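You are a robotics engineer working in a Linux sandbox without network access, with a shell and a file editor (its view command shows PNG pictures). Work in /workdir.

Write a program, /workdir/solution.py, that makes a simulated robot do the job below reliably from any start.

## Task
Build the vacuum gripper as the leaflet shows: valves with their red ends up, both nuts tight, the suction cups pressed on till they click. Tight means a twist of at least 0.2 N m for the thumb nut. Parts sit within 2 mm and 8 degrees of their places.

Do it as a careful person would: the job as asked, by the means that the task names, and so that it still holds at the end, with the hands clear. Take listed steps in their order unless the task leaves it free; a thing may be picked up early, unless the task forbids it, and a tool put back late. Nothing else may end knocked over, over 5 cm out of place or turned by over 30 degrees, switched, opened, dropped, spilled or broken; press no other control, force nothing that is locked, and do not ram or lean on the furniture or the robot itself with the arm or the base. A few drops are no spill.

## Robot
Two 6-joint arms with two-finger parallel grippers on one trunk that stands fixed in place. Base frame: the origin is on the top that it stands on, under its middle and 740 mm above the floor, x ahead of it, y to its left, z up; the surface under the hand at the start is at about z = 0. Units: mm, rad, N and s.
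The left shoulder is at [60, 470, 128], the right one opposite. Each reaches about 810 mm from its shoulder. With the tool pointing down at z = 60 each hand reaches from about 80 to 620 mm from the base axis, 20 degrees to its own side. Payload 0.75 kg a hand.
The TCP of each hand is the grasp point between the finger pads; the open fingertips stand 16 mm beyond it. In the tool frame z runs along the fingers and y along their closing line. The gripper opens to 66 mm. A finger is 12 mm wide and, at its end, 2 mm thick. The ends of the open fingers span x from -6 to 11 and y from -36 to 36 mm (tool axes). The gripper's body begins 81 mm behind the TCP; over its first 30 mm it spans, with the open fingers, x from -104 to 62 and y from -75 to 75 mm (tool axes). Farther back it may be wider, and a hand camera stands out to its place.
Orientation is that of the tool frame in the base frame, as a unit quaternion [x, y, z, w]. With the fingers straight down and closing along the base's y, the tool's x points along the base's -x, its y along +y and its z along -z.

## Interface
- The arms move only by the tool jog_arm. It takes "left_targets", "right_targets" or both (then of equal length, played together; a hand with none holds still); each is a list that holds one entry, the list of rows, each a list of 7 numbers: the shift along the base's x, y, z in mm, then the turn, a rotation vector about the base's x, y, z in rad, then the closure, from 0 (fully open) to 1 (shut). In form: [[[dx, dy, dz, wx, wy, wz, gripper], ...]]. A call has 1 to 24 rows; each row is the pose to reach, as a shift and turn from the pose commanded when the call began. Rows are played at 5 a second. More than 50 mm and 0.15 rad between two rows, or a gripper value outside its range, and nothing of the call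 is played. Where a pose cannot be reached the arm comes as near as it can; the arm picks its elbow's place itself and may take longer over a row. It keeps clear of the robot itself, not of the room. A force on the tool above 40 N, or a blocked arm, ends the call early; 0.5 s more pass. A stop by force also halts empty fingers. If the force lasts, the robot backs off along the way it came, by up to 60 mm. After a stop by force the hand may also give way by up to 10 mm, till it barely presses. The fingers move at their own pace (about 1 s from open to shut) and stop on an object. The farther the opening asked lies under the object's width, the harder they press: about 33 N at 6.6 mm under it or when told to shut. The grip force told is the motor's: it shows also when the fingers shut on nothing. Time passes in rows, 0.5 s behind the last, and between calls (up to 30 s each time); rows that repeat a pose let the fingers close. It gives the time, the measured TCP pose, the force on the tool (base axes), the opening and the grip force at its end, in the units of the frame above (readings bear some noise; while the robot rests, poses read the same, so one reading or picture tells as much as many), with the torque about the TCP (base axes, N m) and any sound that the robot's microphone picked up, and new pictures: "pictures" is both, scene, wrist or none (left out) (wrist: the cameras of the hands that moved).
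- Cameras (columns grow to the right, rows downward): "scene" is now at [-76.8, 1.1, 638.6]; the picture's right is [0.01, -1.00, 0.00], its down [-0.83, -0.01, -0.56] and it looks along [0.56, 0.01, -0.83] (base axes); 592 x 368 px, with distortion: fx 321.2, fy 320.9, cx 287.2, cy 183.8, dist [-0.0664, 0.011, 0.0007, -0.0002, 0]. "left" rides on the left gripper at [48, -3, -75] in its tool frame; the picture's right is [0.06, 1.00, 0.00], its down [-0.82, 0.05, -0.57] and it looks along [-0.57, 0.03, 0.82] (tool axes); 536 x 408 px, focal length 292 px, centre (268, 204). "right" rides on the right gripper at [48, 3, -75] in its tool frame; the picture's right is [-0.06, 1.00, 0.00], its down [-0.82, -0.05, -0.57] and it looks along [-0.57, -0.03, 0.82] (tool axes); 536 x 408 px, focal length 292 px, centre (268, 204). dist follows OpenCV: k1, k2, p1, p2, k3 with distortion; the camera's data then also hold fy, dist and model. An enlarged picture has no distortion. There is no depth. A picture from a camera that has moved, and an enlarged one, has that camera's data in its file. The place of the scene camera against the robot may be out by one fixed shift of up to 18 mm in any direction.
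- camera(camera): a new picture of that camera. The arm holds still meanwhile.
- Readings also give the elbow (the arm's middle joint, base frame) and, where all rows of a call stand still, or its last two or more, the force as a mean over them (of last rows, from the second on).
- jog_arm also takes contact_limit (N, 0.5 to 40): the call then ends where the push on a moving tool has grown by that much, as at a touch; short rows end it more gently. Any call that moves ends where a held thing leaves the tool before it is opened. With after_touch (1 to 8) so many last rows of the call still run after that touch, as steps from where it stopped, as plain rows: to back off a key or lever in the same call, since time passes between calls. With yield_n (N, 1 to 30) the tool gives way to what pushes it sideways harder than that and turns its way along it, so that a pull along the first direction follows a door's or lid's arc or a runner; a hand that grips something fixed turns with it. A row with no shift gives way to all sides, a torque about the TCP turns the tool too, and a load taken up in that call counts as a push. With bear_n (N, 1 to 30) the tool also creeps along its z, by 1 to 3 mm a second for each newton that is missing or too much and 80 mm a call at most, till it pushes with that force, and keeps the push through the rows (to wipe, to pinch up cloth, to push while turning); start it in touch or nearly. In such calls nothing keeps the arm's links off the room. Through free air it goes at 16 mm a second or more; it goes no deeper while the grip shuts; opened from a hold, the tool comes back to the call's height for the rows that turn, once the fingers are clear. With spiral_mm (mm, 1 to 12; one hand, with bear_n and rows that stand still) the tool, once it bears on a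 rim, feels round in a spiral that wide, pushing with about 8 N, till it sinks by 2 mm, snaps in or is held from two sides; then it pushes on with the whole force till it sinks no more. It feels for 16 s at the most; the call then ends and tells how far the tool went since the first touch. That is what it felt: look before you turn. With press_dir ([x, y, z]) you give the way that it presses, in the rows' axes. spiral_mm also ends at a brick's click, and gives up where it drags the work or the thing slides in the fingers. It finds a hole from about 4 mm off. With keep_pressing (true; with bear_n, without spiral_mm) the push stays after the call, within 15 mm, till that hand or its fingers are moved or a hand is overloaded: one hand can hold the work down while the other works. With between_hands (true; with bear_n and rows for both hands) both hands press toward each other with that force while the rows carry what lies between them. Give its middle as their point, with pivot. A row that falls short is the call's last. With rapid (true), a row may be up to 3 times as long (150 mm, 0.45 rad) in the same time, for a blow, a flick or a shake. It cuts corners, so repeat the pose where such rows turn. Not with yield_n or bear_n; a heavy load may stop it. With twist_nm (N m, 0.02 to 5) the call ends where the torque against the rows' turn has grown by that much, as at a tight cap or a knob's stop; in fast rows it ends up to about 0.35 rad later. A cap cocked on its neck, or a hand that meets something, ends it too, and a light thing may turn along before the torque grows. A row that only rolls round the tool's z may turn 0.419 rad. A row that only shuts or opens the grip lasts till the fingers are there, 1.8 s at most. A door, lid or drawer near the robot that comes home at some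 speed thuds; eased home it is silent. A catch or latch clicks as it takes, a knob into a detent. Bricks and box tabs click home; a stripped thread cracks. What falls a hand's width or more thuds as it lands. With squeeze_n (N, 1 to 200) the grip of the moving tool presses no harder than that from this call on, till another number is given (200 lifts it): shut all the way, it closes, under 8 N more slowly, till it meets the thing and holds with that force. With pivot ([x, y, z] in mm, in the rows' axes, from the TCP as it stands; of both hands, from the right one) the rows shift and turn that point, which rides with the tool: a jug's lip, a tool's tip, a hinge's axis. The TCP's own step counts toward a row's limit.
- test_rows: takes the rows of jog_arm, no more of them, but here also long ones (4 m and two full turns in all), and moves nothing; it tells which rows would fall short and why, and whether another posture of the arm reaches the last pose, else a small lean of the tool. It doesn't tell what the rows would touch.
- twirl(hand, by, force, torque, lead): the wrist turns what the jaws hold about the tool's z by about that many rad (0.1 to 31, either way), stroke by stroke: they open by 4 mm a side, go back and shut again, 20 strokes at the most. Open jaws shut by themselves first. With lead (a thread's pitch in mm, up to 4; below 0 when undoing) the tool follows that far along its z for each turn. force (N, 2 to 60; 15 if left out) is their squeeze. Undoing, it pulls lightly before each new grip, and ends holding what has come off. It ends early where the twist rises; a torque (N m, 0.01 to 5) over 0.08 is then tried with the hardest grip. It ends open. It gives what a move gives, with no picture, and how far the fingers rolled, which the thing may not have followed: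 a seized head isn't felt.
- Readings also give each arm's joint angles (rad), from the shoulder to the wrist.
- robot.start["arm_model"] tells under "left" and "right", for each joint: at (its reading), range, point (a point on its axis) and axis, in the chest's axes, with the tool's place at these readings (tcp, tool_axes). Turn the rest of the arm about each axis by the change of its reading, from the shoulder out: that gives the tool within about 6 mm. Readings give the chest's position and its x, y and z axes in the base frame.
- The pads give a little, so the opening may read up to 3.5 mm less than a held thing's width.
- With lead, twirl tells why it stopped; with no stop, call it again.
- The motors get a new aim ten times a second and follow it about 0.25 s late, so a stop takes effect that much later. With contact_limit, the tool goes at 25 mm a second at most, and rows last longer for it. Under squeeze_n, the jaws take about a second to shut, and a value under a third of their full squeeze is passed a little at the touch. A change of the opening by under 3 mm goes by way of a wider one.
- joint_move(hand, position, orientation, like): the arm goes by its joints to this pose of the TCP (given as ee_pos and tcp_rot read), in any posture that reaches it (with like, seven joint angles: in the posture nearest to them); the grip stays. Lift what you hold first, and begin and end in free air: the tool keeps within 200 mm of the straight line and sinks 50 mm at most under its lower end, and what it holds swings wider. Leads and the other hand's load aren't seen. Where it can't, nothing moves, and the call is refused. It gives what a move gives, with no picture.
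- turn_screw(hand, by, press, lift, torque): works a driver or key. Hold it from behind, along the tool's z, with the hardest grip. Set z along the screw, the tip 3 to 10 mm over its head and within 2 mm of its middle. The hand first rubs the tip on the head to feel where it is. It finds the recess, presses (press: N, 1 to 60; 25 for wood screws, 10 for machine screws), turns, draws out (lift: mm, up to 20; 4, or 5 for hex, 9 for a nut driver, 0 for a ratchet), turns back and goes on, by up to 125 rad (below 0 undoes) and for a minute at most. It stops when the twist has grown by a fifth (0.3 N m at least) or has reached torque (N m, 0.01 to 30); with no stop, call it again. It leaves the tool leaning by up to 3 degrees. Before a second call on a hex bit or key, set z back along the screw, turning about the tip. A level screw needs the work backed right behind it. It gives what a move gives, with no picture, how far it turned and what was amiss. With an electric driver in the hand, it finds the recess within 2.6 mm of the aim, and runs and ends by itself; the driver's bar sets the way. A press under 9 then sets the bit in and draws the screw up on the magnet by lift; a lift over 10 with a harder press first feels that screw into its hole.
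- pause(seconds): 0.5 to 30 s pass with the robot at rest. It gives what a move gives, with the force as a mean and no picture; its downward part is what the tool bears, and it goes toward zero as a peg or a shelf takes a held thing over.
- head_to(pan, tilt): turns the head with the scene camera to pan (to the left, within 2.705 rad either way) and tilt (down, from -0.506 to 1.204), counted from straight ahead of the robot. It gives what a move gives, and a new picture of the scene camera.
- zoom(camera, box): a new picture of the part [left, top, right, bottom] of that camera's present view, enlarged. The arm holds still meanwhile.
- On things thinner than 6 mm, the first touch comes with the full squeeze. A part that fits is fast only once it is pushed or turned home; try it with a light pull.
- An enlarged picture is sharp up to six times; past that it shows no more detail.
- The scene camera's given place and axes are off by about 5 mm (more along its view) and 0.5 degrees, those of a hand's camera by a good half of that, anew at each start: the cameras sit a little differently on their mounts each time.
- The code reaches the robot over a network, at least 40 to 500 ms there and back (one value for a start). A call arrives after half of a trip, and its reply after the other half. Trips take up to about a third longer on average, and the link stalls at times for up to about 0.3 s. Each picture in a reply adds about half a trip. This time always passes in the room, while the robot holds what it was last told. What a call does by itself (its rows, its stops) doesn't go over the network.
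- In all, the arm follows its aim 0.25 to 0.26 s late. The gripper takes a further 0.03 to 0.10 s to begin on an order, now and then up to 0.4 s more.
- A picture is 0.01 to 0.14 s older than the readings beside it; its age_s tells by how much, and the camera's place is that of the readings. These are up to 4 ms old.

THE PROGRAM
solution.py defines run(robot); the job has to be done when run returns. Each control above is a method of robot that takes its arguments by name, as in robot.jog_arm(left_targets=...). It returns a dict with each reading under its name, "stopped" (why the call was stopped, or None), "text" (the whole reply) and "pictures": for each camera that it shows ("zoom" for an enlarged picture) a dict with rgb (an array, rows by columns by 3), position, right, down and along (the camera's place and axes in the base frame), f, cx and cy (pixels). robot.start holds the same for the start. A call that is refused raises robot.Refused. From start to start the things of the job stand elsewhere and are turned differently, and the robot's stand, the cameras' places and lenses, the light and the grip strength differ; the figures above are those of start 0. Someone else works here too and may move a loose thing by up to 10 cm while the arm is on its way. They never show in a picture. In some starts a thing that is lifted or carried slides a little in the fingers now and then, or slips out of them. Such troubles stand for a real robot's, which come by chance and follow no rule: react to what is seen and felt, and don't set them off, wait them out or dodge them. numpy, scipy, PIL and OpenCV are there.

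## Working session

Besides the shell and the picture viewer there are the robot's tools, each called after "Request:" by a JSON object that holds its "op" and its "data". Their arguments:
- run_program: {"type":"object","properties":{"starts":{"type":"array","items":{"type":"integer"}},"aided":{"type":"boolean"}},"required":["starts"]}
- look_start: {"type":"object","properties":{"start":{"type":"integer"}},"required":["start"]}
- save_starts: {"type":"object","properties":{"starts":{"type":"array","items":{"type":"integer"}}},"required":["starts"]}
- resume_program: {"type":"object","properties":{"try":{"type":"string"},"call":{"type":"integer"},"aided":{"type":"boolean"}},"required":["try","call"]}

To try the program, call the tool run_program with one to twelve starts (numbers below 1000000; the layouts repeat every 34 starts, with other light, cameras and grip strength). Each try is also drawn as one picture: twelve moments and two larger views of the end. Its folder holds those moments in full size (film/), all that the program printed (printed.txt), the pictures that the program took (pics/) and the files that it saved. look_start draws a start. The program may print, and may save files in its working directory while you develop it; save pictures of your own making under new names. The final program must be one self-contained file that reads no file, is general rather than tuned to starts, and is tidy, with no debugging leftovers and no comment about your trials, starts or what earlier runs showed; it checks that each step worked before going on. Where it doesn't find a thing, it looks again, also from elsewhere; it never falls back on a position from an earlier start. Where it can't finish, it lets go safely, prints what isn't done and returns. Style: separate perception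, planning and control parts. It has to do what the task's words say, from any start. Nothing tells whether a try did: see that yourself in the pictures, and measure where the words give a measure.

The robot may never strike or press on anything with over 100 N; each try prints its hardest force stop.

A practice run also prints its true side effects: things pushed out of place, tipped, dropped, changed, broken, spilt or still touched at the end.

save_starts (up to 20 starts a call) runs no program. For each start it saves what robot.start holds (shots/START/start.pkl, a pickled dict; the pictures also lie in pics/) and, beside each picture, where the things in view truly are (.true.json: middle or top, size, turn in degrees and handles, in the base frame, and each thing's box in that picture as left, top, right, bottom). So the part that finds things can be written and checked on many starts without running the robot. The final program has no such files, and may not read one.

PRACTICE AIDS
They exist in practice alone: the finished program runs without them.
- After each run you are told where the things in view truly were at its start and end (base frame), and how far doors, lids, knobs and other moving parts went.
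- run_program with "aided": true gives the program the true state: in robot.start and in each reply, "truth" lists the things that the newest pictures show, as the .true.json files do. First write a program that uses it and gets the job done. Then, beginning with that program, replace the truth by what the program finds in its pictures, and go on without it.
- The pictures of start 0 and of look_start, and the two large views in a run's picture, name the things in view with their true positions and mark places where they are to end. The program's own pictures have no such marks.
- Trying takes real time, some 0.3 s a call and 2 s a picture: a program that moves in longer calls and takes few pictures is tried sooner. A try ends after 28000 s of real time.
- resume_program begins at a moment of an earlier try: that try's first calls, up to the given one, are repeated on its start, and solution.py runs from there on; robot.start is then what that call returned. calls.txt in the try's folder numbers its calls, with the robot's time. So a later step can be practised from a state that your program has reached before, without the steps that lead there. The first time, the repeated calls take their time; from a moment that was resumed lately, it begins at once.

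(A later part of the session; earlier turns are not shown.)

View /workdir/runs/009_start1/film.png

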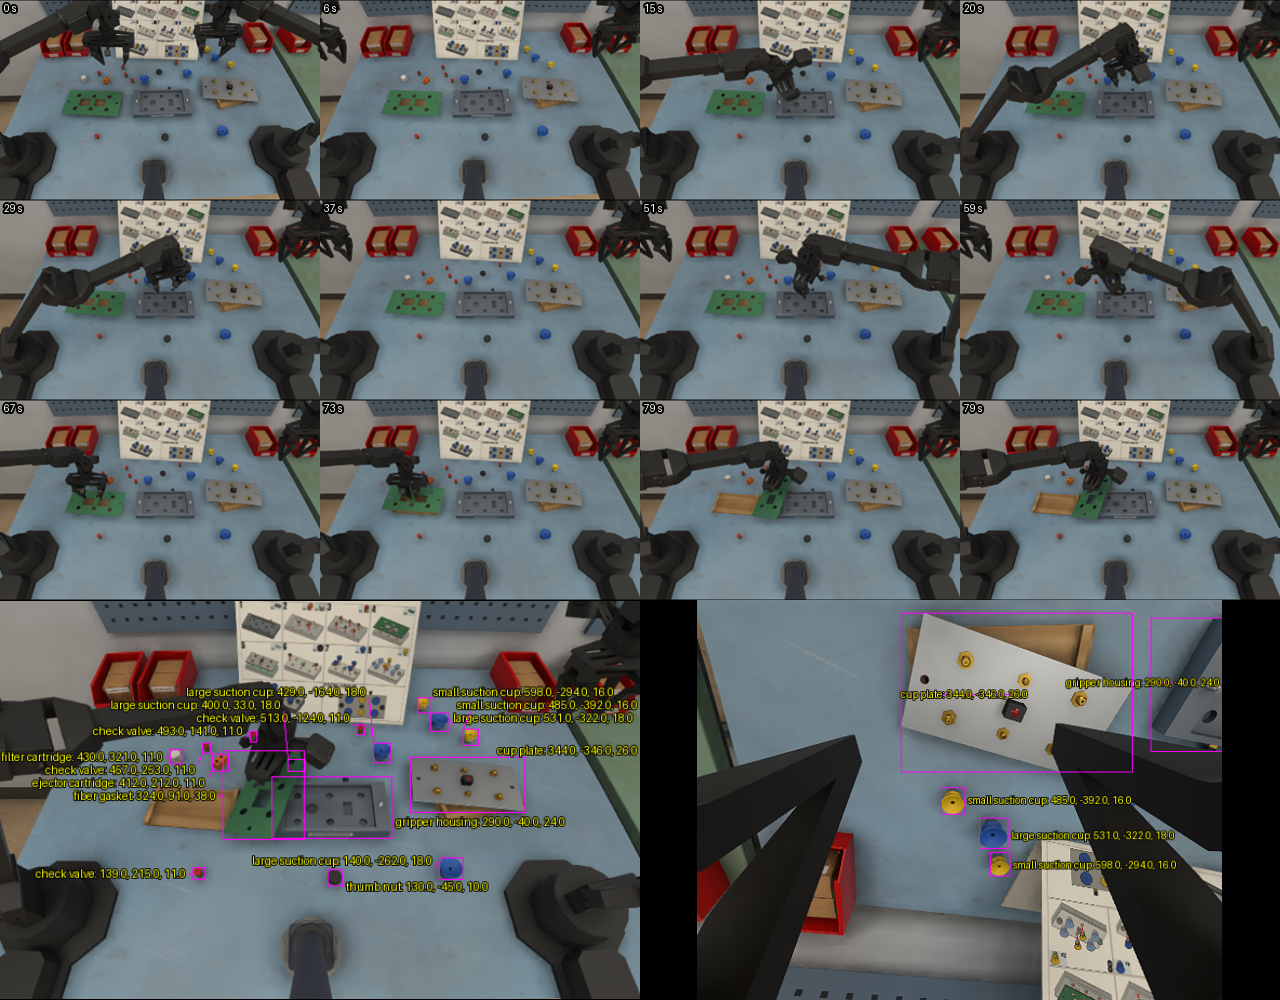

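View /workdir/v/a.png

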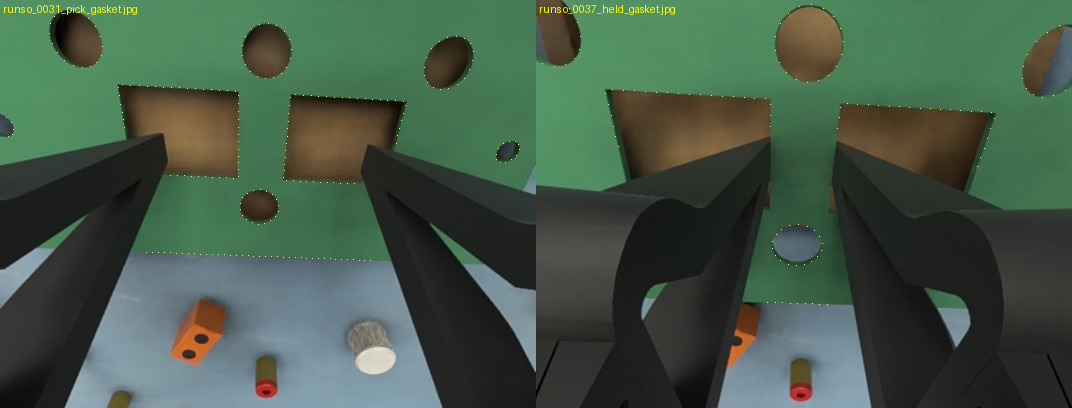

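```bash
cd /workdir && wc -l src/*.py tools/*.py exp.py && cat src/a_geometry.py src/b1_robot.py src/b2_parts.py
```

```text
  193 src/a_geometry.py
   98 src/b1_robot.py
   91 src/b2_parts.py
  170 src/c1_vision.py
  268 src/c2_finding.py
   91 src/c3_calibration.py
  202 src/d_planning.py
  111 src/e_control.py
  115 src/f_job.py
   20 tools/d1.py
   31 tools/d2.py
   41 tools/d3.py
   18 tools/dev.py
   37 tools/dims.py
   50 tools/geo.py
   67 tools/harness.py
   22 tools/kin.py
   17 tools/mont.py
   22 tools/t1.py
   69 tools/t2.py
   11 tools/t3.py
   62 tools/t4.py
   43 tools/t5.py
   83 exp.py
 1932 total
"""Builds the vacuum gripper of the leaflet with two arms.

The file has four parts: geometry and part models, perception, planning and control.
Lengths are in mm and angles in rad; a pose is a 4 x 4 matrix.
"""
import copy
import itertools
from dataclasses import dataclass, field
from functools import cached_property

import cv2
import numpy as np
from scipy.optimize import least_squares
from scipy.spatial import ConvexHull
from scipy.spatial.transform import Rotation

cv2.setNumThreads(1)

# ======================================================================================
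# Geometry
# ======================================================================================

UP = np.array([0.0, 0.0, 1.0])


def pose_of(position=(0, 0, 0), turn=(0, 0, 0)):
    """Pose from a position and either a rotation vector or a rotation matrix."""
    turn = np.asarray(turn, float)
    pose = np.eye(4)
    pose[:3, :3] = turn if turn.ndim == 2 else cv2.Rodrigues(turn)[0]
    pose[:3, 3] = position
    return pose


def about_z(angle):
    c, s = np.cos(angle), np.sin(angle)
    return np.array([[c, -s, 0], [s, c, 0], [0, 0, 1]])


def about_y(angle):
    c, s = np.cos(angle), np.sin(angle)
    return np.array([[c, 0, s], [0, 1, 0], [-s, 0, c]])


def upright(x, y, z=0.0, yaw=0.0):
    return pose_of((x, y, z), (0, 0, yaw))


def inverse(pose):
    return pose_of(-pose[:3, 3] @ pose[:3, :3], pose[:3, :3].T)


def carry(pose, points):
    return np.asarray(points, float) @ pose[:3, :3].T + pose[:3, 3]


def shifted(pose, shift):
    return pose_of(shift) @ pose


def turn_about(point, turn):
    return pose_of(point, turn) @ pose_of(-np.asarray(point, float))


def turn_vector(matrix):
    return Rotation.from_matrix(matrix[:3, :3]).as_rotvec()


def difference(pose, origin):
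    """Shift and turn, in the common frame, that lead from origin to pose."""
    return np.r_[pose[:3, 3] - origin[:3, 3], turn_vector(pose[:3, :3] @ origin[:3, :3].T)]


def yaw_of(pose):
    return float(np.arctan2(pose[1, 0], pose[0, 0]))


def lean_of(pose):
    return float(np.arccos(np.clip(pose[2, 2], -1, 1)))


def levelled(pose, z=0.0):
    return upright(pose[0, 3], pose[1, 3], z, yaw_of(pose))


def wrap(angle, period=2 * np.pi):
    return (angle + period / 2) % period - period / 2


def unit(vectors):
    return vectors / np.maximum(np.linalg.norm(vectors, axis=-1, keepdims=True), 1e-9)


def length(vector):
    return float(np.linalg.norm(vector))


def ring(x, y, z, radius, count=32):
    angle = np.arange(count) * 2 * np.pi / count
    return np.c_[x + radius * np.cos(angle), y + radius * np.sin(angle), np.full(count, z)]


def rectangle(x, y, z, width, depth):
    corners = ((-1, -1), (1, -1), (1, 1), (-1, 1))
    return np.array([(x + i * width / 2, y + j * depth / 2, z) for i, j in corners])


def block(x, y, width, depth, low, high):
    return np.r_[rectangle(x, y, low, width, depth), rectangle(x, y, high, width, depth)]


def turned(profile, x=0.0, y=0.0, count=32):
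    """Corners of a convex body of revolution with the given (radius, height) profile."""
    return np.concatenate([ring(x, y, z, radius, count) for radius, z in profile])


def along_loop(corners, spacing):
    """Evenly spaced points on a closed polygon, and the polygon's direction at each."""
    sides = np.roll(corners, -1, axis=0) - corners
    ends = np.cumsum(np.linalg.norm(sides, axis=1))
    count = max(12, int(ends[-1] / spacing))
    way = (np.arange(count) + 0.5) * ends[-1] / count
    side = np.searchsorted(ends, way)
    direction = unit(sides[side])
    return corners[side] + sides[side] - direction * (ends[side] - way)[:, None], direction


class Solid:
    """A convex body, given by its corners."""

    def __init__(self, corners):
        self.corners = np.asarray(corners, float)
        self.middle = self.corners.mean(axis=0)
        self.radius = np.linalg.norm(self.corners - self.middle, axis=1).max()

    @cached_property
    def planes(self):
        return np.unique(ConvexHull(self.corners).equations.round(4), axis=0)

    def distance(self, points):
        """Signed distance of the points from the body; a little short beside its edges."""
        return (points @ self.planes[:, :3].T + self.planes[:, 3]).max(axis=1)

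    def hides(self, points, eye, margin):
        """Which points the body, grown by the margin, hides from the eye."""
        sight = unit(points - eye)
        hidden = np.linalg.norm(np.cross(sight, self.middle - eye), axis=1) < self.radius + 1
        start = points[hidden] @ self.planes[:, :3].T + self.planes[:, 3] - margin
        rate = (eye - points[hidden]) @ self.planes[:, :3].T
        crossing = -start / np.where(abs(rate) < 1e-9, 1e-9, rate)
        enter = np.where(rate < -1e-9, crossing, 0).max(axis=1)
        leave = np.where(rate < -1e-9, 1, crossing).min(axis=1)
        hidden[hidden] = np.maximum(enter, 0) < np.minimum(leave, 1)
        return hidden


class Shape:
    """A body as a camera sees it.

    Its contour is the joint outline of the convex `solids` and the closed edges in `loops`.
    The convex `bulk` gives no contour, but hides what lies behind it.
    """

    def __init__(self, solids=(), loops=(), bulk=(), spacing=1.0):
        self.outlined = [Solid(corners) for corners in solids]
        self.solids = self.outlined + [Solid(corners) for corners in bulk]
        self.spacing = spacing
        self.edges = [along_loop(loop, spacing) for loop in loops]

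    def distance(self, points):
        return np.min([solid.distance(points) for solid in self.solids], axis=0)

    def contour(self, view):
        """Points and directions of the contour, if the body has the pose `view` in the
        camera's frame. An outline runs clockwise in the picture."""
        eye = inverse(view)[:3, 3]
        pieces = self.edges + [self._outline(solid, view, eye) for solid in self.outlined]
        points, tangents = (np.concatenate(column) for column in zip(*pieces))
        seen = carry(view, points)[:, 2] > 10
        for solid in self.solids:
            seen &= ~solid.hides(points, eye, -0.3)
        return points[seen], tangents[seen]

    def _outline(self, solid, view, eye):
        local = carry(view, solid.corners)
        flat = (1000 * local[:, :2] / np.maximum(local[:, 2:], 1)).astype(np.float32)
        hull = cv2.convexHull(flat, returnPoints=False)[:, 0]
        points, tangents = along_loop(solid.corners[hull], self.spacing)
        free = np.ones(len(points), bool)
        for other in self.outlined:
            if other is not solid and length(other.middle - solid.middle) < 25:
                free &= ~other.hides(2 * points - eye, eye, 0.1)
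        return points[free], tangents[free]


# ======================================================================================
# Models of the robot and of the parts
# ======================================================================================

JOINTS = [0, 1, 3, 4, 5, 6]


class Kinematics:
    """An arm of waist, shoulder, elbow and a three-axis wrist, as its motors read it.
    With all joints at zero it points straight up; the rolls count anticlockwise."""

    def __init__(self, model, tcp):
        points = np.array(model["point"], float)[JOINTS] + tcp - model["tcp"]
        axes = np.array(model["axis"], float)[JOINTS]
        self.shoulder, elbow, wrist = points[1], points[2], points[4]
        self.upper, self.fore = length(elbow - self.shoulder), length(wrist - elbow)
        self.hand = length(tcp - wrist)
        self.signs = np.sign([axes[0, 2], 1, 1, axes[3] @ (wrist - elbow), 1,
                              axes[5] @ (tcp - wrist)])
        self.limits = np.sort(np.array(model["range"])[JOINTS] * self.signs[:, None])
        joints = self.from_reading(model["at"])
        upper = about_z(-joints[0]) @ (elbow - self.shoulder)
        self.bend = np.arctan2(upper[0], upper[2]) - joints[1]

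    def from_reading(self, reading):
        return np.array(reading, float)[JOINTS] * self.signs

    def links(self, joints):
        """The tool's pose, and each joint's axis and a point on it."""
        waist = about_z(joints[0])
        elbow = self.shoulder + self.upper * waist @ about_y(joints[1] + self.bend)[:, 2]
        forearm = waist @ about_y(joints[1] + joints[2]) @ about_z(joints[3])
        wrist = elbow + self.fore * forearm[:, 2]
        hand = forearm @ about_y(joints[4]) @ about_z(joints[5])
        axes = np.array([UP, waist[:, 1], waist[:, 1], forearm[:, 2], forearm[:, 1], hand[:, 2]])
        points = np.array([self.shoulder, self.shoulder, elbow, wrist, wrist, wrist])
        return pose_of(wrist + self.hand * hand[:, 2], hand), axes, points

    def forward(self, joints):
        return self.links(joints)[0]

    def jacobian(self, joints):
        pose, axes, points = self.links(joints)
        return np.r_[np.cross(axes, pose[:3, 3] - points).T, axes.T]

    def weight_torques(self, joints):
        """What the arm's own weight puts on each joint, in N m."""
        pose, axes, points = self.links(joints)
        masses = ((0.4 * points[1] + 0.6 * points[2], 0.8, 2),
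                  (0.5 * points[2] + 0.5 * points[4], 0.7, 4),
                  (0.5 * points[4] + 0.5 * pose[:3, 3] - 8 * pose[:3, 0], 0.9, 6))
        levers = sum(mass * (place - points) * (np.arange(6) < borne_by)[:, None]
                     for place, mass, borne_by in masses)
        return 9.81e-3 * (axes[:, 1] * levers[:, 0] - axes[:, 0] * levers[:, 1])

    def solve(self, pose):
        """The joints for a pose, with the elbow up and the wrist bent down; None if too far."""
        reach = pose[:3, 3] - self.hand * pose[:3, 2] - self.shoulder
        cosine = (reach @ reach - self.upper ** 2 - self.fore ** 2) / (2 * self.upper * self.fore)
        if abs(cosine) > 1:
            return None
        fold = np.arccos(cosine)
        waist = np.arctan2(reach[1], reach[0])
        rise = np.arctan2(np.hypot(*reach[:2]), reach[2]) - np.arctan2(
            self.fore * np.sin(fold), self.upper + self.fore * cosine)
        rest = (about_z(waist) @ about_y(rise + fold)).T @ pose[:3, :3]
        return np.array([waist, rise - self.bend, fold + self.bend,
                         np.arctan2(rest[1, 2], rest[0, 2]), np.arccos(np.clip(rest[2, 2], -1, 1)),
                         np.arctan2(rest[2, 1], -rest[2, 0])])


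FINGERTIP = 16.0
PAD_MIDDLE = 2.5        # along the tool's x
FULL_OPENING = 66.0


def finger_corners(side, opening, sections):
    """Corners of a finger from (z, x from, x to, inner y, outer y) sections, in tool axes."""
    return np.array([(x, side * (opening / 2 + y), z) for z, *span in sections
                     for x in span[:2] for y in span[2:]])


def finger_ends(opening):
    sections = ((FINGERTIP, -1.7, 8.3, 0, 1.8), (-30, -18.7, 15.3, 4.8, 27.2))
    return [finger_corners(side, opening, sections) for side in (-1, 1)]


def whole_fingers(opening):
    sections = ((FINGERTIP, -1.7, 8.3, 0, 1.8), (-30, -18.7, 15.3, 0, 27.2),
                (-45, -25, 22, 0, 50), (-81, -38, 23, 0, 50))
    return [finger_corners(side, opening, sections) for side in (-1, 1)]


HAND_BODY = (block(0, 0, 124, 150, -111, -81), block(-95, 0, 90, 50, -180, -100),
             block(-80, 0, 48, 30, -111, -81), block(0, 0, 90, 90, -200, -111))
HAND_CAMERA = block(50, 0, 26, 26, -90, -62)


# A part's frame has its origin in the middle of its underside. The housing's x points from the
# filter's pocket to the ejector's, and its y to the air fitting.
LENGTH, WIDTH = 240.0, 120.0
RIM_LEVEL, FLOOR_LEVEL, POCKET_LEVEL, STUD_LEVEL = 30.0, 16.0, 6.0, 47.0
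GASKET_THICKNESS, PLATE_THICKNESS = 3.0, 6.0
CORNER_PORTS = [(x, y) for x in (-68, 68) for y in (-32, 32)]
MIDDLE_PORTS = [(0, -32), (0, 32)]
PORTS = CORNER_PORTS + MIDDLE_PORTS
STUDS = [(-105, 0), (105, 0)]
FILTER_POCKET, EJECTOR_POCKET = (-38, 0), (38, 0)


def housing_shape():
    loops = [rectangle(0, 0, z, LENGTH, WIDTH) for z in (0, RIM_LEVEL)]
    loops += [rectangle(0, 0, z, 182.2, 104.2) for z in (FLOOR_LEVEL, RIM_LEVEL)]
    loops += [ring(*port, FLOOR_LEVEL, 8.0) for port in PORTS]
    loops += [ring(*FILTER_POCKET, FLOOR_LEVEL, 13.05),
              rectangle(*EJECTOR_POCKET, FLOOR_LEVEL, 19.3, 33.2)]
    bulk = [block(0, 0, LENGTH, WIDTH, 0, FLOOR_LEVEL), block(38, 70, 16, 20, 6, 24)]
    bulk += [block(x, 0, 28.9, WIDTH, 0, RIM_LEVEL) for x in (-105.55, 105.55)]
    bulk += [block(0, y, LENGTH, 7.9, 0, RIM_LEVEL) for y in (-56.05, 56.05)]
    bulk += [turned([(4, RIM_LEVEL), (4, STUD_LEVEL)], *stud, 12) for stud in STUDS]
    return Shape(loops=loops, bulk=bulk, spacing=3.0)


def gasket_shape():
    top = GASKET_THICKNESS
    loops = [rectangle(0, 0, top, LENGTH, WIDTH)] + [ring(*port, top, 9.0) for port in PORTS]
    loops += [ring(*stud, top, 4.75) for stud in STUDS]
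    loops += [rectangle(x, 0, top, 46, 36) for x in (-33, 33)]
    bulk = [block(0, y, LENGTH, 42, 0, top) for y in (-39, 39)]
    bulk += [block(x, 0, width, 36, 0, top) for x, width in ((-88, 64), (0, 20), (88, 64))]
    return Shape(loops=loops, bulk=bulk, spacing=3.0)


def plate_shape():
    top = PLATE_THICKNESS
    solids = [np.r_[block(0, 0, 20.5, 16.5, top, top + 18),
                    block(0, 0, 22, 16.5, top + 0.7, top + 17.3),
                    block(0, 0, 20.5, 18, top + 0.7, top + 17.3)]]
    for ports, base, radius in ((CORNER_PORTS, 9.5, 5.1), (MIDDLE_PORTS, 8.0, 3.5)):
        hexagon = turned([(base, top), (base, top + 3)], count=6)[:, [1, 0, 2]]
        nipple = [(radius, top + 3), (radius, top + 10.4), (radius - 1.8, top + 12.2)]
        for x, y in ports:
            solids += [hexagon + (x, y, 0), turned(nipple, x, y, 12)]
    loops = [rectangle(0, 0, top, LENGTH, WIDTH)] + [ring(*stud, top, 4.8) for stud in STUDS]
    return Shape(solids, loops, [block(0, 0, LENGTH, WIDTH, 0, top)], spacing=3.0)


def cup_shape(lip, bellows, collar, height, folds):
    solids = [turned([(collar, height - 10), (lip, height - 1), (lip - 1, height)])]
    solids += [turned([(bellows - 3, z - 2.5), (bellows, z - 0.5), (bellows, z + 0.5),
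                       (bellows - 3, z + 2.5)]) for z in folds]
    return Shape(solids, bulk=[turned([(collar, 0), (collar, height - 10)], count=12)])


@dataclass(eq=False)
class Kind:
    """A kind of part, how it looks and how it is held."""
    name: str
    shape: Shape
    height: float
    colour: str = None
    marker: str = None      # a colour that some of it must show
    tint: tuple = None      # weights of red, green and blue that set it off from the bench
    grain: float = 0.4      # how far its edges stray from the model, in pixels
    widths: tuple = ()      # between the fingers, closing along its x and along its y
    grip_depth: float = 0   # how far the fingertips reach below its top
    is_round: bool = False


WARM, COLD, DARK = (0.5, 0, -0.5), (-0.5, 0, 0.5), (-0.33, -0.33, -0.33)
HOUSING = Kind("housing", housing_shape(), RIM_LEVEL)
GASKET = Kind("gasket", gasket_shape(), GASKET_THICKNESS, "green", widths=(20,), grip_depth=7)
PLATE = Kind("cup plate", plate_shape(), 24, "yellow", widths=(22, 18), grip_depth=14)
EJECTOR = Kind("ejector", Shape([block(0, 0, 18, 32, 0, 22)]), 22, "orange", tint=WARM,
               widths=(18, 32), grip_depth=10)
FILTER = Kind("filter", Shape([turned([(11.4, 0), (12.4, 1), (12.4, 20.3), (10.7, 22)])]),
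              22, "pale", "white", (1, 0, -0.8), widths=(24.8,), grip_depth=10, is_round=True)
VALVE = Kind("valve", Shape([turned([(6, 0), (7.4, 1.4), (7.4, 21.6), (7, 22)])]),
             22, "red or olive", "red", WARM, widths=(14.8,), grip_depth=10, is_round=True)
NUT = Kind("thumb nut", Shape([turned([(12.5, 8), (13.5, 9), (13.5, 18.5), (12, 20)])],
                              bulk=[turned([(8.5, 0), (8.5, 8)], count=12)]),
           20, "black", tint=DARK, grain=1.5, widths=(27,), grip_depth=12, is_round=True)
LARGE_CUP = Kind("large cup", cup_shape(20.9, 15.9, 10, 36, (15.5, 23.5)),
                 36, "blue", tint=COLD, widths=(41.8,), grip_depth=10, is_round=True)
SMALL_CUP = Kind("small cup", cup_shape(15.8, 12, 8, 32, (15, 21.6)),
                 32, "yellow", tint=WARM, widths=(31.6,), grip_depth=10, is_round=True)
SMALL_PARTS = {EJECTOR: 1, FILTER: 1, VALVE: 6, NUT: 2, LARGE_CUP: 4, SMALL_CUP: 2}
```

```bash
cd /workdir && cat src/c1_vision.py src/c2_finding.py
```

```text
# ======================================================================================
# Perception
# ======================================================================================

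BENCH_COLOUR = np.float32([115, 138, 156])

# Tests on the logarithms of red over green, blue over green, and brightness over the bench's.
COLOURS = {
    "red": lambda r, b, v: (r > 0.45) & (b > -0.5),
    "red or olive": lambda r, b, v: ((r > 0.3) & (b > -0.5)) | (
        (r > -0.15) & (r < 0.16) & (b < -0.15) & (b > -1.1) & (v < -0.2)),
    "orange": lambda r, b, v: (r > 0.36) & (b < -0.45) & (r < 0.8),
    "yellow": lambda r, b, v: (r < 0.4) & (b < -0.65),
    "green": lambda r, b, v: (r < -0.35) & (b < -0.12),
    "blue": lambda r, b, v: (r < -0.3) & (b > 0.33),
    "wood": lambda r, b, v: (r > 0.12) & (r < 0.4) & (b < -0.2) & (b > -0.65),
    "pale": lambda r, b, v: (r - b > -0.17) & (r - b < 0.25) & (v > -0.6),
    "white": lambda r, b, v: (r - b > -0.17) & (r - b < 0.25) & (v > 0.03),
    "black": lambda r, b, v: (v < -0.8) & (r - b > -0.26) & (r - b < 0.3) & (abs(r) < 0.3),
    "bench": lambda r, b, v: (abs(r + 0.19) < 0.11) & (abs(b - 0.13) < 0.1) & (v > -0.6),
}


class Picture:
    """An undistorted picture with its camera's pose as the robot reads it."""

    def __init__(self, data):
        self.rgb = np.asarray(data["rgb"], np.uint8)
        self.f = float(data["f"])
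        self.centre = np.array([data["cx"], data["cy"]], float)
        self.size = np.array(self.rgb.shape[1::-1])
        axes = np.array([data["right"], data["down"], data["along"]], float).T
        self.read_pose = pose_of(data["position"], Rotation.from_matrix(axes).as_matrix())
        self.pose = self.read_pose
        self.covered = np.zeros(self.rgb.shape[:2], np.uint8)

    @cached_property
    def smooth(self):
        return cv2.GaussianBlur(self.rgb.astype(np.float32), (0, 0), 0.9)

    @cached_property
    def shades(self):
        """What the colour tests take, with the camera's cast taken out against the bench."""
        some = self.smooth[::4, ::4].reshape(-1, 3)
        blueness = some[:, 2] / (some[:, 0] + 1)
        bench = some[(blueness > 1.17) & (blueness < 1.7) & (some[:, 1] > 75)]
        gain = BENCH_COLOUR / np.median(bench, axis=0) if len(bench) > 0.1 * len(some) else 1
        red, green, blue = cv2.split(np.log(self.smooth * np.float32(gain) + 4))
        return red - green, blue - green, np.maximum(np.maximum(red, green), blue) - np.log(160)

    def colour(self, name):
        return COLOURS[name](*self.shades).astype(np.uint8)

    def view_of(self, pose):
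        return inverse(self.pose) @ pose

    def cover(self, shape, pose, margin=2):
        """Leaves out of all later searches what the shape hides."""
        self.covered = self.covered | self.mask_of(shape, self.view_of(pose), margin)

    def project(self, local):
        return self.centre + self.f * local[..., :2] / np.maximum(local[..., 2:], 1.0)

    def pixel(self, points):
        return self.project(carry(inverse(self.pose), points))

    def on_level(self, pixels, z):
        """Where the rays through the pixels meet the height z."""
        flat = (np.asarray(pixels, float) - self.centre) / self.f
        rays = np.concatenate([flat, np.ones_like(flat[..., :1])], axis=-1) @ self.pose[:3, :3].T
        return self.pose[:3, 3] + rays * (z - self.pose[2, 3]) / np.minimum(rays[..., 2:], -0.05)

    def mask_of(self, shape, view, margin=0):
        """The pixels that a shape with the pose `view` in the camera's frame takes up."""
        mask = np.zeros_like(self.covered)
        for solid in shape.solids:
            pixels = self.project(carry(view, solid.corners)).clip(-8000, 8000)
            hull = cv2.convexHull(pixels.astype(np.int32))
            cv2.fillConvexPoly(mask, hull, 1)
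            if margin:
                cv2.polylines(mask, [hull], True, 1, 2 * int(margin))
        return mask

    def shows(self, pixels, border=3):
        inside = ((pixels > border) & (pixels < self.size - border)).all(axis=-1)
        index = pixels.astype(int).clip(0, self.size - 1)
        return inside & (self.covered[index[..., 1], index[..., 0]] == 0)

    def sample(self, image, pixels):
        at = (pixels - 0.5).astype(np.float32)
        return cv2.remap(image, at[..., 0], at[..., 1], cv2.INTER_LINEAR,
                         borderMode=cv2.BORDER_REPLICATE)

    def contrast(self, tint):
        """The picture as one weighted sum of its colours, or whole if no tint is given."""
        return self.smooth if tint is None else self.smooth @ np.float32(tint)


@dataclass
class Fit:
    """A shape's pose in a camera's frame, and how well the picture bears it out."""
    view: np.ndarray
    matched: int
    visible: int
    information: np.ndarray

    @property
    def share(self):
        return self.matched / max(self.visible, 1)


def projected_contour(picture, shape, view):
    points, tangents = shape.contour(view)
    pixels = picture.project(carry(view, points))
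    direction = unit(picture.project(carry(view, points + 0.1 * tangents)) - pixels)
    return points, pixels, np.c_[direction[:, 1], -direction[:, 0]]


def nearest_edges(picture, image, pixels, normals, reach):
    """Offset along each normal to the clearest edge within reach, and its strength.
    In a one-channel image only edges that fall along the normal count."""
    steps = np.arange(-reach - 1, reach + 1.01, 0.5)
    line = pixels[:, None] + steps[:, None] * normals[:, None]
    aside = 1.5 * np.c_[-normals[:, 1], normals[:, 0]][:, None]
    profile = sum(picture.sample(image, line + k * aside) for k in (-1, 0, 1)) / 3
    slope = profile[:, :-2] - profile[:, 2:]
    if slope.ndim == 3:
        slope = 100 * np.linalg.norm(slope, axis=2) / (np.median(profile.mean(2), 1)[:, None] + 20)
    steps = steps[1:-1]
    peak = (slope[:, 1:-1] >= slope[:, :-2]) & (slope[:, 1:-1] >= slope[:, 2:])
    favour = np.exp(-0.8 * (steps[1:-1] / reach) ** 2)
    best = np.where(peak, slope[:, 1:-1] * favour, -1).argmax(axis=1)
    rows = np.arange(len(best))
    before, at, after = (slope[rows, best + k] for k in range(3))
    fine = np.clip(0.5 * (before - after) / np.minimum(before - 2 * at + after, -1e-6), -1, 1)
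    return steps[best + 1] + 0.5 * fine, np.where(peak[rows, best], at, 0)


def fit_shape(picture, shape, view, spread, tint=None, reach=6.0, prior=None, grain=0.4):
    """Moves a shape from the pose `view` until its contour lies on the picture's edges.
    `spread` says how far it may shift and turn from `prior`, along its own axes."""
    image = picture.contrast(tint)
    prior = view if prior is None else prior
    stiffness = np.diag(1 / np.square(spread))
    fit = Fit(view, 0, 0, stiffness)
    for span in np.geomspace(reach, 2.0, 8):
        points, pixels, normals = projected_contour(picture, shape, view)
        shown = picture.shows(pixels)
        if shown.sum() < 8:
            return Fit(view, 0, int(shown.sum()), stiffness)
        points, pixels, normals = points[shown], pixels[shown], normals[shown]
        offsets, strength = nearest_edges(picture, image, pixels, normals, span)
        usable = (strength > 2.0) & picture.shows(pixels + offsets[:, None] * normals)
        local = carry(view, points)
        pull = np.c_[normals, -(normals * local[:, :2]).sum(1) / local[:, 2]] / local[:, 2:]
        pull = picture.f * pull @ view[:3, :3]
        jacobian = np.c_[pull, np.cross(points, pull)]
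        away = difference(inverse(prior) @ view, np.eye(4))
        scale = max(span / 4, grain)
        step = np.zeros(6)
        for width in (3 * scale, 2 * scale, scale, scale):
            weight = usable / (1 + ((offsets - jacobian @ step) / width) ** 2) / (3 * scale) ** 2
            information = jacobian.T @ (jacobian * weight[:, None]) + stiffness
            step = np.linalg.solve(information, jacobian.T @ (weight * offsets) - stiffness @ away)
        view = view @ pose_of(step[:3], step[3:])
        matched = usable & (abs(offsets - jacobian @ step) < 2 * grain)
        fit = Fit(view, int(matched.sum()), len(points), information)
    return fit


def stitched(tiles):
    """One picture from enlarged pictures that share a camera."""
    f = np.mean([tile.f for tile in tiles])
    low = np.min([-tile.centre / tile.f for tile in tiles], axis=0) * f
    high = np.max([(tile.size - tile.centre) / tile.f for tile in tiles], axis=0) * f
    size = tuple(int(n) for n in high - low)
    total, weight = np.zeros((size[1], size[0], 3), np.float32), np.zeros(size[::-1], np.float32)
    for tile in tiles:
        scale = f / tile.f
        warp = np.c_[scale * np.eye(2), -low - 0.5 - scale * (tile.centre - 0.5)]
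        inner = cv2.distanceTransform(np.pad(np.ones(tile.size[::-1] - 2, np.uint8), 1),
                                      cv2.DIST_C, 3) ** 2
        share = cv2.warpAffine(inner, warp, size)
        total += cv2.warpAffine(tile.rgb, warp, size, flags=cv2.INTER_CUBIC) * share[..., None]
        weight += share
    axes = tiles[0].read_pose
    picture = Picture(dict(rgb=total / np.maximum(weight, 1e-6)[..., None], f=f, cx=-low[0],
                           cy=-low[1], position=axes[:3, 3], right=axes[:3, 0], down=axes[:3, 1],
                           along=axes[:3, 2]))
    picture.covered[weight < 1] = 1
    return picture


@dataclass(eq=False)
class Part:
    """A part, where it was last seen and how surely."""
    kind: Kind
    pose: np.ndarray
    score: float = 1.0

    @property
    def middle(self):
        return carry(self.pose, (0, 0, self.kind.height / 2))


def edge_maps(image, shown):
    """For eight directions, how clearly an edge runs across each near each pixel."""
    gradients = [cv2.Sobel(np.log(image + 10), cv2.CV_32F, *order) / 8 for order in ((1, 0), (0, 1))]
    maps = []
    for angle in np.arange(8) * np.pi / 8:
        c, s = float(np.cos(angle)), float(np.sin(angle))
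        across = np.linalg.norm(gradients[0] * c + gradients[1] * s, axis=2)
        along = np.linalg.norm(gradients[1] * c - gradients[0] * s, axis=2)
        edges = np.clip((across - along) / 0.05, 0, 1) * shown
        edges = cv2.GaussianBlur(cv2.dilate(edges, np.ones((2, 2))), (0, 0), 1.0)
        maps.append(edges - cv2.blur(edges, (15, 15)))
    return maps


def search_large(picture, kind, poses, extent, cell):
    """Slides each of the poses, which share a place, over a view from above by up to `extent`
    along x and y. Gives the poses at which edges and colour agree best with the kind."""
    level = carry(poses[0], (0, 0, min(kind.height, 10) if kind is not HOUSING else 23))[2]
    middle, slide, rim = poses[0][:2, 3], (np.array(extent) / cell).astype(int), int(150 / cell)
    x, y = (middle[i] + cell * np.arange(-slide[i] - rim, slide[i] + rim + 1) for i in (0, 1))
    pixels = picture.pixel(np.dstack([*np.meshgrid(x, y), np.full((len(y), len(x)), level)]))
    shown = cv2.erode(picture.shows(pixels).astype(np.float32), np.ones((3, 3)))
    blur = 0.4 * cell * picture.f / length(picture.pose[:3, 3] - poses[0][:3, 3])
    maps = edge_maps(picture.sample(cv2.GaussianBlur(picture.smooth, (0, 0), blur), pixels), shown)
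    spots = np.array([(*port, 12) for port in PORTS] if kind is PLATE else
                     [(x, y, 3) for x in (-100, 0, 100) for y in (-50, 50)])
    if kind.colour:
        colour = shown * picture.sample(picture.colour(kind.colour).astype(np.float32), pixels)
        maps.append(10 * (cv2.blur(colour, (5, 5)) - (kind is PLATE) * cv2.blur(colour, (17, 17))))

    def flat(points):
        return (picture.on_level(picture.pixel(points), level)[:, :2] - middle) / cell + rim

    found = []
    for pose in poses:
        points, tangents = (column[::3] for column in kind.shape.contour(picture.view_of(pose)))
        places = flat(carry(pose, points))
        run = flat(carry(pose, points + tangents)) - places
        channels = np.round(np.arctan2(run[:, 0], -run[:, 1]) / (np.pi / 8)) % 8
        marks = np.c_[channels, places]
        if kind.colour:
            marks = np.r_[marks, np.c_[np.full(len(spots), 8), flat(carry(pose, spots))]]
        score = np.zeros(2 * slide[::-1] + 1, np.float32)
        for channel, column, row in np.round(marks).astype(int).clip(0, 2 * rim):
            score += maps[channel][row:row + score.shape[0], column:column + score.shape[1]]
        _, best, _, place = cv2.minMaxLoc(score)
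        found.append((best, shifted(pose, (*(cell * (place - slide)), 0))))
    return [pose for _, pose in sorted(found, key=lambda entry: -entry[0])]


LOOSE = np.array([10, 10, 10, 0.08, 0.08, 0.08])


def find_large(picture, kind, poses, extent, cell=2.5, spread=LOOSE):
    """The best fit of the housing, gasket or plate among the results of a search."""
    reach = 4.5 * picture.f / length(picture.pose[:3, 3] - poses[0][:3, 3])
    fits = [fit_shape(picture, kind.shape, picture.view_of(pose), spread, reach=max(reach, 4))
            for pose in search_large(picture, kind, poses, extent, cell)[:4]]
    best = max(fits, key=lambda fit: fit.matched)
    for factor in (2, 1, 3):
        if best.share < 0.88:
            again = fit_shape(picture, kind.shape, best.view, spread, reach=max(factor * reach, 4))
            best = max(best, again, key=lambda fit: fit.matched)
    return best


def find_anywhere(picture, kind):
    """Looks for the housing, gasket or plate all over the bench, then again where it is."""
    height, turn = (0, 2 * np.pi) if kind is HOUSING else (12, np.pi)
    side = {HOUSING: 0, GASKET: 250, PLATE: -250}[kind]
    poses = [upright(280, side, height, yaw) for yaw in np.arange(0, turn, 0.06)]
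    rough = search_large(picture, kind, poses, (280, 450), 3.5)[0]
    return find_near(picture, kind, rough, 15, flips=(0, np.pi) if kind is HOUSING else (0,),
                     leans=(0, -0.09, 0.09) if kind is PLATE else (0,))


def find_near(picture, kind, pose, extent, flips=(0,), leans=(0,), spread=LOOSE):
    poses = [pose @ pose_of(turn=about_z(flip + yaw) @ about_y(lean))
             for flip in flips for yaw in np.linspace(-0.09, 0.09, 7) for lean in leans]
    return find_large(picture, kind, poses, (extent, extent), spread=spread)


def is_sure(fit, least=60):
    return fit.matched >= least and fit.share > 0.7


def stencil(picture, kind, pose):
    """A small part's silhouette in a picture of its own, and where its middle lies in that."""
    middle = picture.pixel(carry(pose, (0, 0, kind.height / 2)))
    outlines = [picture.pixel(carry(pose, solid.corners)) - middle for solid in kind.shape.outlined]
    half = int(min(1.3 * max(abs(outline).max() for outline in outlines), 300)) + 3
    inside = np.zeros((2 * half + 1, 2 * half + 1), np.uint8)
    for outline in outlines:
        hull = cv2.convexHull((16 * (0.97 * outline + half)).astype(np.int32))
        cv2.fillConvexPoly(inside, hull, 1, shift=4)
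    return inside, half


def window(image, middle, half, border=0):
    """The square of the image around a pixel, filled with `border` beyond the image."""
    move = np.float32([[1, 0, half - int(middle[0])], [0, 1, half - int(middle[1])]])
    return cv2.warpAffine(image, move, (2 * half + 1,) * 2, flags=cv2.INTER_NEAREST,
                          borderValue=border)


def resting_poses(kind):
    yaws = [0] if kind.is_round else np.arange(0, np.pi, np.pi / 12)
    return [upright(0, 0, 0, yaw) for yaw in yaws]


def best_silhouette(picture, kind, mask, covered, pixel, slide, level):
    """The resting pose near a pixel whose silhouette best fills the mask, as a Part."""
    best = Part(kind, np.eye(4), -1.0)
    for rest in resting_poses(kind):
        middle = carry(rest, (0, 0, kind.height / 2))
        pose = shifted(rest, picture.on_level(pixel, level + middle[2]) - middle)
        inside, half = stencil(picture, kind, pose)
        around = cv2.dilate(inside, np.ones((half // 5 * 2 + 3,) * 2)) - inside
        seen = 1 - window(covered, pixel, half + slide, 1).astype(np.float32)
        filled = window(mask, pixel, half + slide) * seen
        within, beside, visible = (
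            cv2.matchTemplate(image, template.astype(np.float32), cv2.TM_CCORR)
            for image, template in ((filled, inside), (filled, around), (seen, inside)))
        score = within / np.maximum(visible, 0.75 * inside.sum()) - 0.6 * beside / around.sum()
        _, value, _, place = cv2.minMaxLoc(score)
        if value > best.score:
            spot = picture.on_level(np.floor(pixel) + 0.5 + place - slide, level + middle[2])
            best = Part(kind, shifted(rest, spot - middle), value)
    return best


def find_small(picture, kind, level=0.0):
    """All parts of a kind that rest on the given level in the picture, the clearest first."""
    mask = cv2.morphologyEx(picture.colour(kind.colour), cv2.MORPH_CLOSE, np.ones((3, 3)))
    mask = cv2.morphologyEx(mask, cv2.MORPH_OPEN, np.ones((3, 3)))
    marker = picture.colour(kind.marker or kind.colour)
    covered = picture.covered.copy()
    _, _, blobs, centres = cv2.connectedComponentsWithStats(mask & (1 - covered))
    found = []
    for (_, _, width, height, area), pixel in zip(blobs[1:], centres[1:] + 0.5):
        spot = picture.on_level(pixel, level)
        expected = (kind.widths[0] * picture.f / length(spot - picture.pose[:3, 3])) ** 2
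        if not 0.3 * expected < area < 8 * expected or not -100 < spot[0] < 750:
            continue
        for _ in range(1 + int(area / expected / 0.9)):
            part = best_silhouette(picture, kind, mask, covered, pixel, max(width, height) // 2,
                                   level)
            taken = picture.mask_of(kind.shape, picture.view_of(part.pose), 1)
            if part.score < 0.45 or (marker & taken).sum() < 0.08 * taken.sum():
                break
            found.append(part)
            covered |= taken
    return sorted(found, key=lambda part: -part.score)


def bench_share(picture, spot, radius):
    """How much of a circle on the bench shows the bare bench."""
    pixels = picture.pixel(ring(spot[0], spot[1], 0, radius))
    return float(picture.sample(picture.colour("bench"), pixels[None]).mean())


def blobs_of(picture, colour, closing):
    """The convex outlines, in pixels, of the regions of a colour, the largest first."""
    mask = picture.colour(colour) & (1 - picture.covered)
    mask = cv2.morphologyEx(mask, cv2.MORPH_OPEN, np.ones((3, 3)))
    mask = cv2.morphologyEx(mask, cv2.MORPH_CLOSE, np.ones((closing, closing)))
    outlines, _ = cv2.findContours(mask, cv2.RETR_EXTERNAL, cv2.CHAIN_APPROX_SIMPLE)
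    outlines = sorted(outlines, key=cv2.contourArea, reverse=True)
    return [cv2.convexHull(outline)[:, 0] + 0.5 for outline in outlines if len(outline) > 3]


def find_prisms(picture, colour, height, least_area):
    """Upright bodies of a colour and height, such as bins and stands."""
    prisms = []
    for outline in blobs_of(picture, colour, 5):
        foot, top = (picture.on_level(outline, z)[:, :2].astype(np.float32) for z in (0, height))
        area, corners = cv2.intersectConvexConvex(foot, top)
        if least_area < area < 60000 and corners[:, 0, 0].min() > -50:
            corners = cv2.approxPolyDP(corners, 2.0, True)[:, 0]
            prisms.append(Shape(bulk=[[(x, y, z) for x, y in corners for z in (0, height)]]))
    return prisms


LEAFLET_LEAN, LEAFLET_HEIGHT, WALL_GAP, BIN_HEIGHT, STAND_HEIGHT = 0.26, 300.0, 190.0, 75.0, 14.0


def find_leaflet(picture):
    """The leaflet that leans at the back of the bench, and the wall behind it."""
    for outline in blobs_of(picture, "white", 9)[:3]:
        foot = picture.on_level(outline, 0)
        if foot[:, 0].min() < 400 or np.ptp(foot[:, 1]) < 250:
            continue
        front = foot[foot[:, 0] < foot[:, 0].min() + 100]
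        ends = front[[np.argmin(front[:, 0] + sign * front[:, 1]) for sign in (1, -1)]]
        across = ends[1] - ends[0]
        frame = upright(*ends.mean(axis=0), np.arctan2(-across[0], across[1]))
        sheet = pose_of(turn=about_y(LEAFLET_LEAN))
        return [Shape(bulk=[carry(frame @ sheet, block(5, 0, 10, length(across), 0, LEAFLET_HEIGHT))]),
                Shape(bulk=[carry(frame, block(WALL_GAP + 25, 0, 50, 1500, 0, 800))])]
    return []


@dataclass
class Survey:
    """What the scene camera shows."""
    picture: Picture
    large: dict
    small: list
    furniture: list
    stands: list


def survey_bench(picture, large_kinds, covering=()):
    """Finds the furniture, the given large parts and all small parts that rest on the bench.
    `covering` holds parts whose places are known."""
    large = {}
    for part in covering:
        picture.cover(part.kind.shape, part.pose, 3)
    for kind in large_kinds:
        fit = find_anywhere(picture, kind)
        if is_sure(fit, 150):
            large[kind] = Part(kind, picture.pose @ fit.view, fit.share)
            picture.cover(kind.shape, large[kind].pose, 3)
    leaflet, bins = find_leaflet(picture), find_prisms(picture, "red", BIN_HEIGHT, 2500)
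    for shape in leaflet[:1] + bins:
        picture.cover(shape, np.eye(4), 4)
    stands = find_prisms(picture, "wood", STAND_HEIGHT, 1500)
    small = [part for kind in SMALL_PARTS for part in find_small(picture, kind)
             if bench_share(picture, part.middle, 32) > 0.3
             and all(shape.distance(part.middle[None])[0] > 12 for shape in leaflet + bins)]
    return Survey(picture, large, small, leaflet + bins, stands)
```

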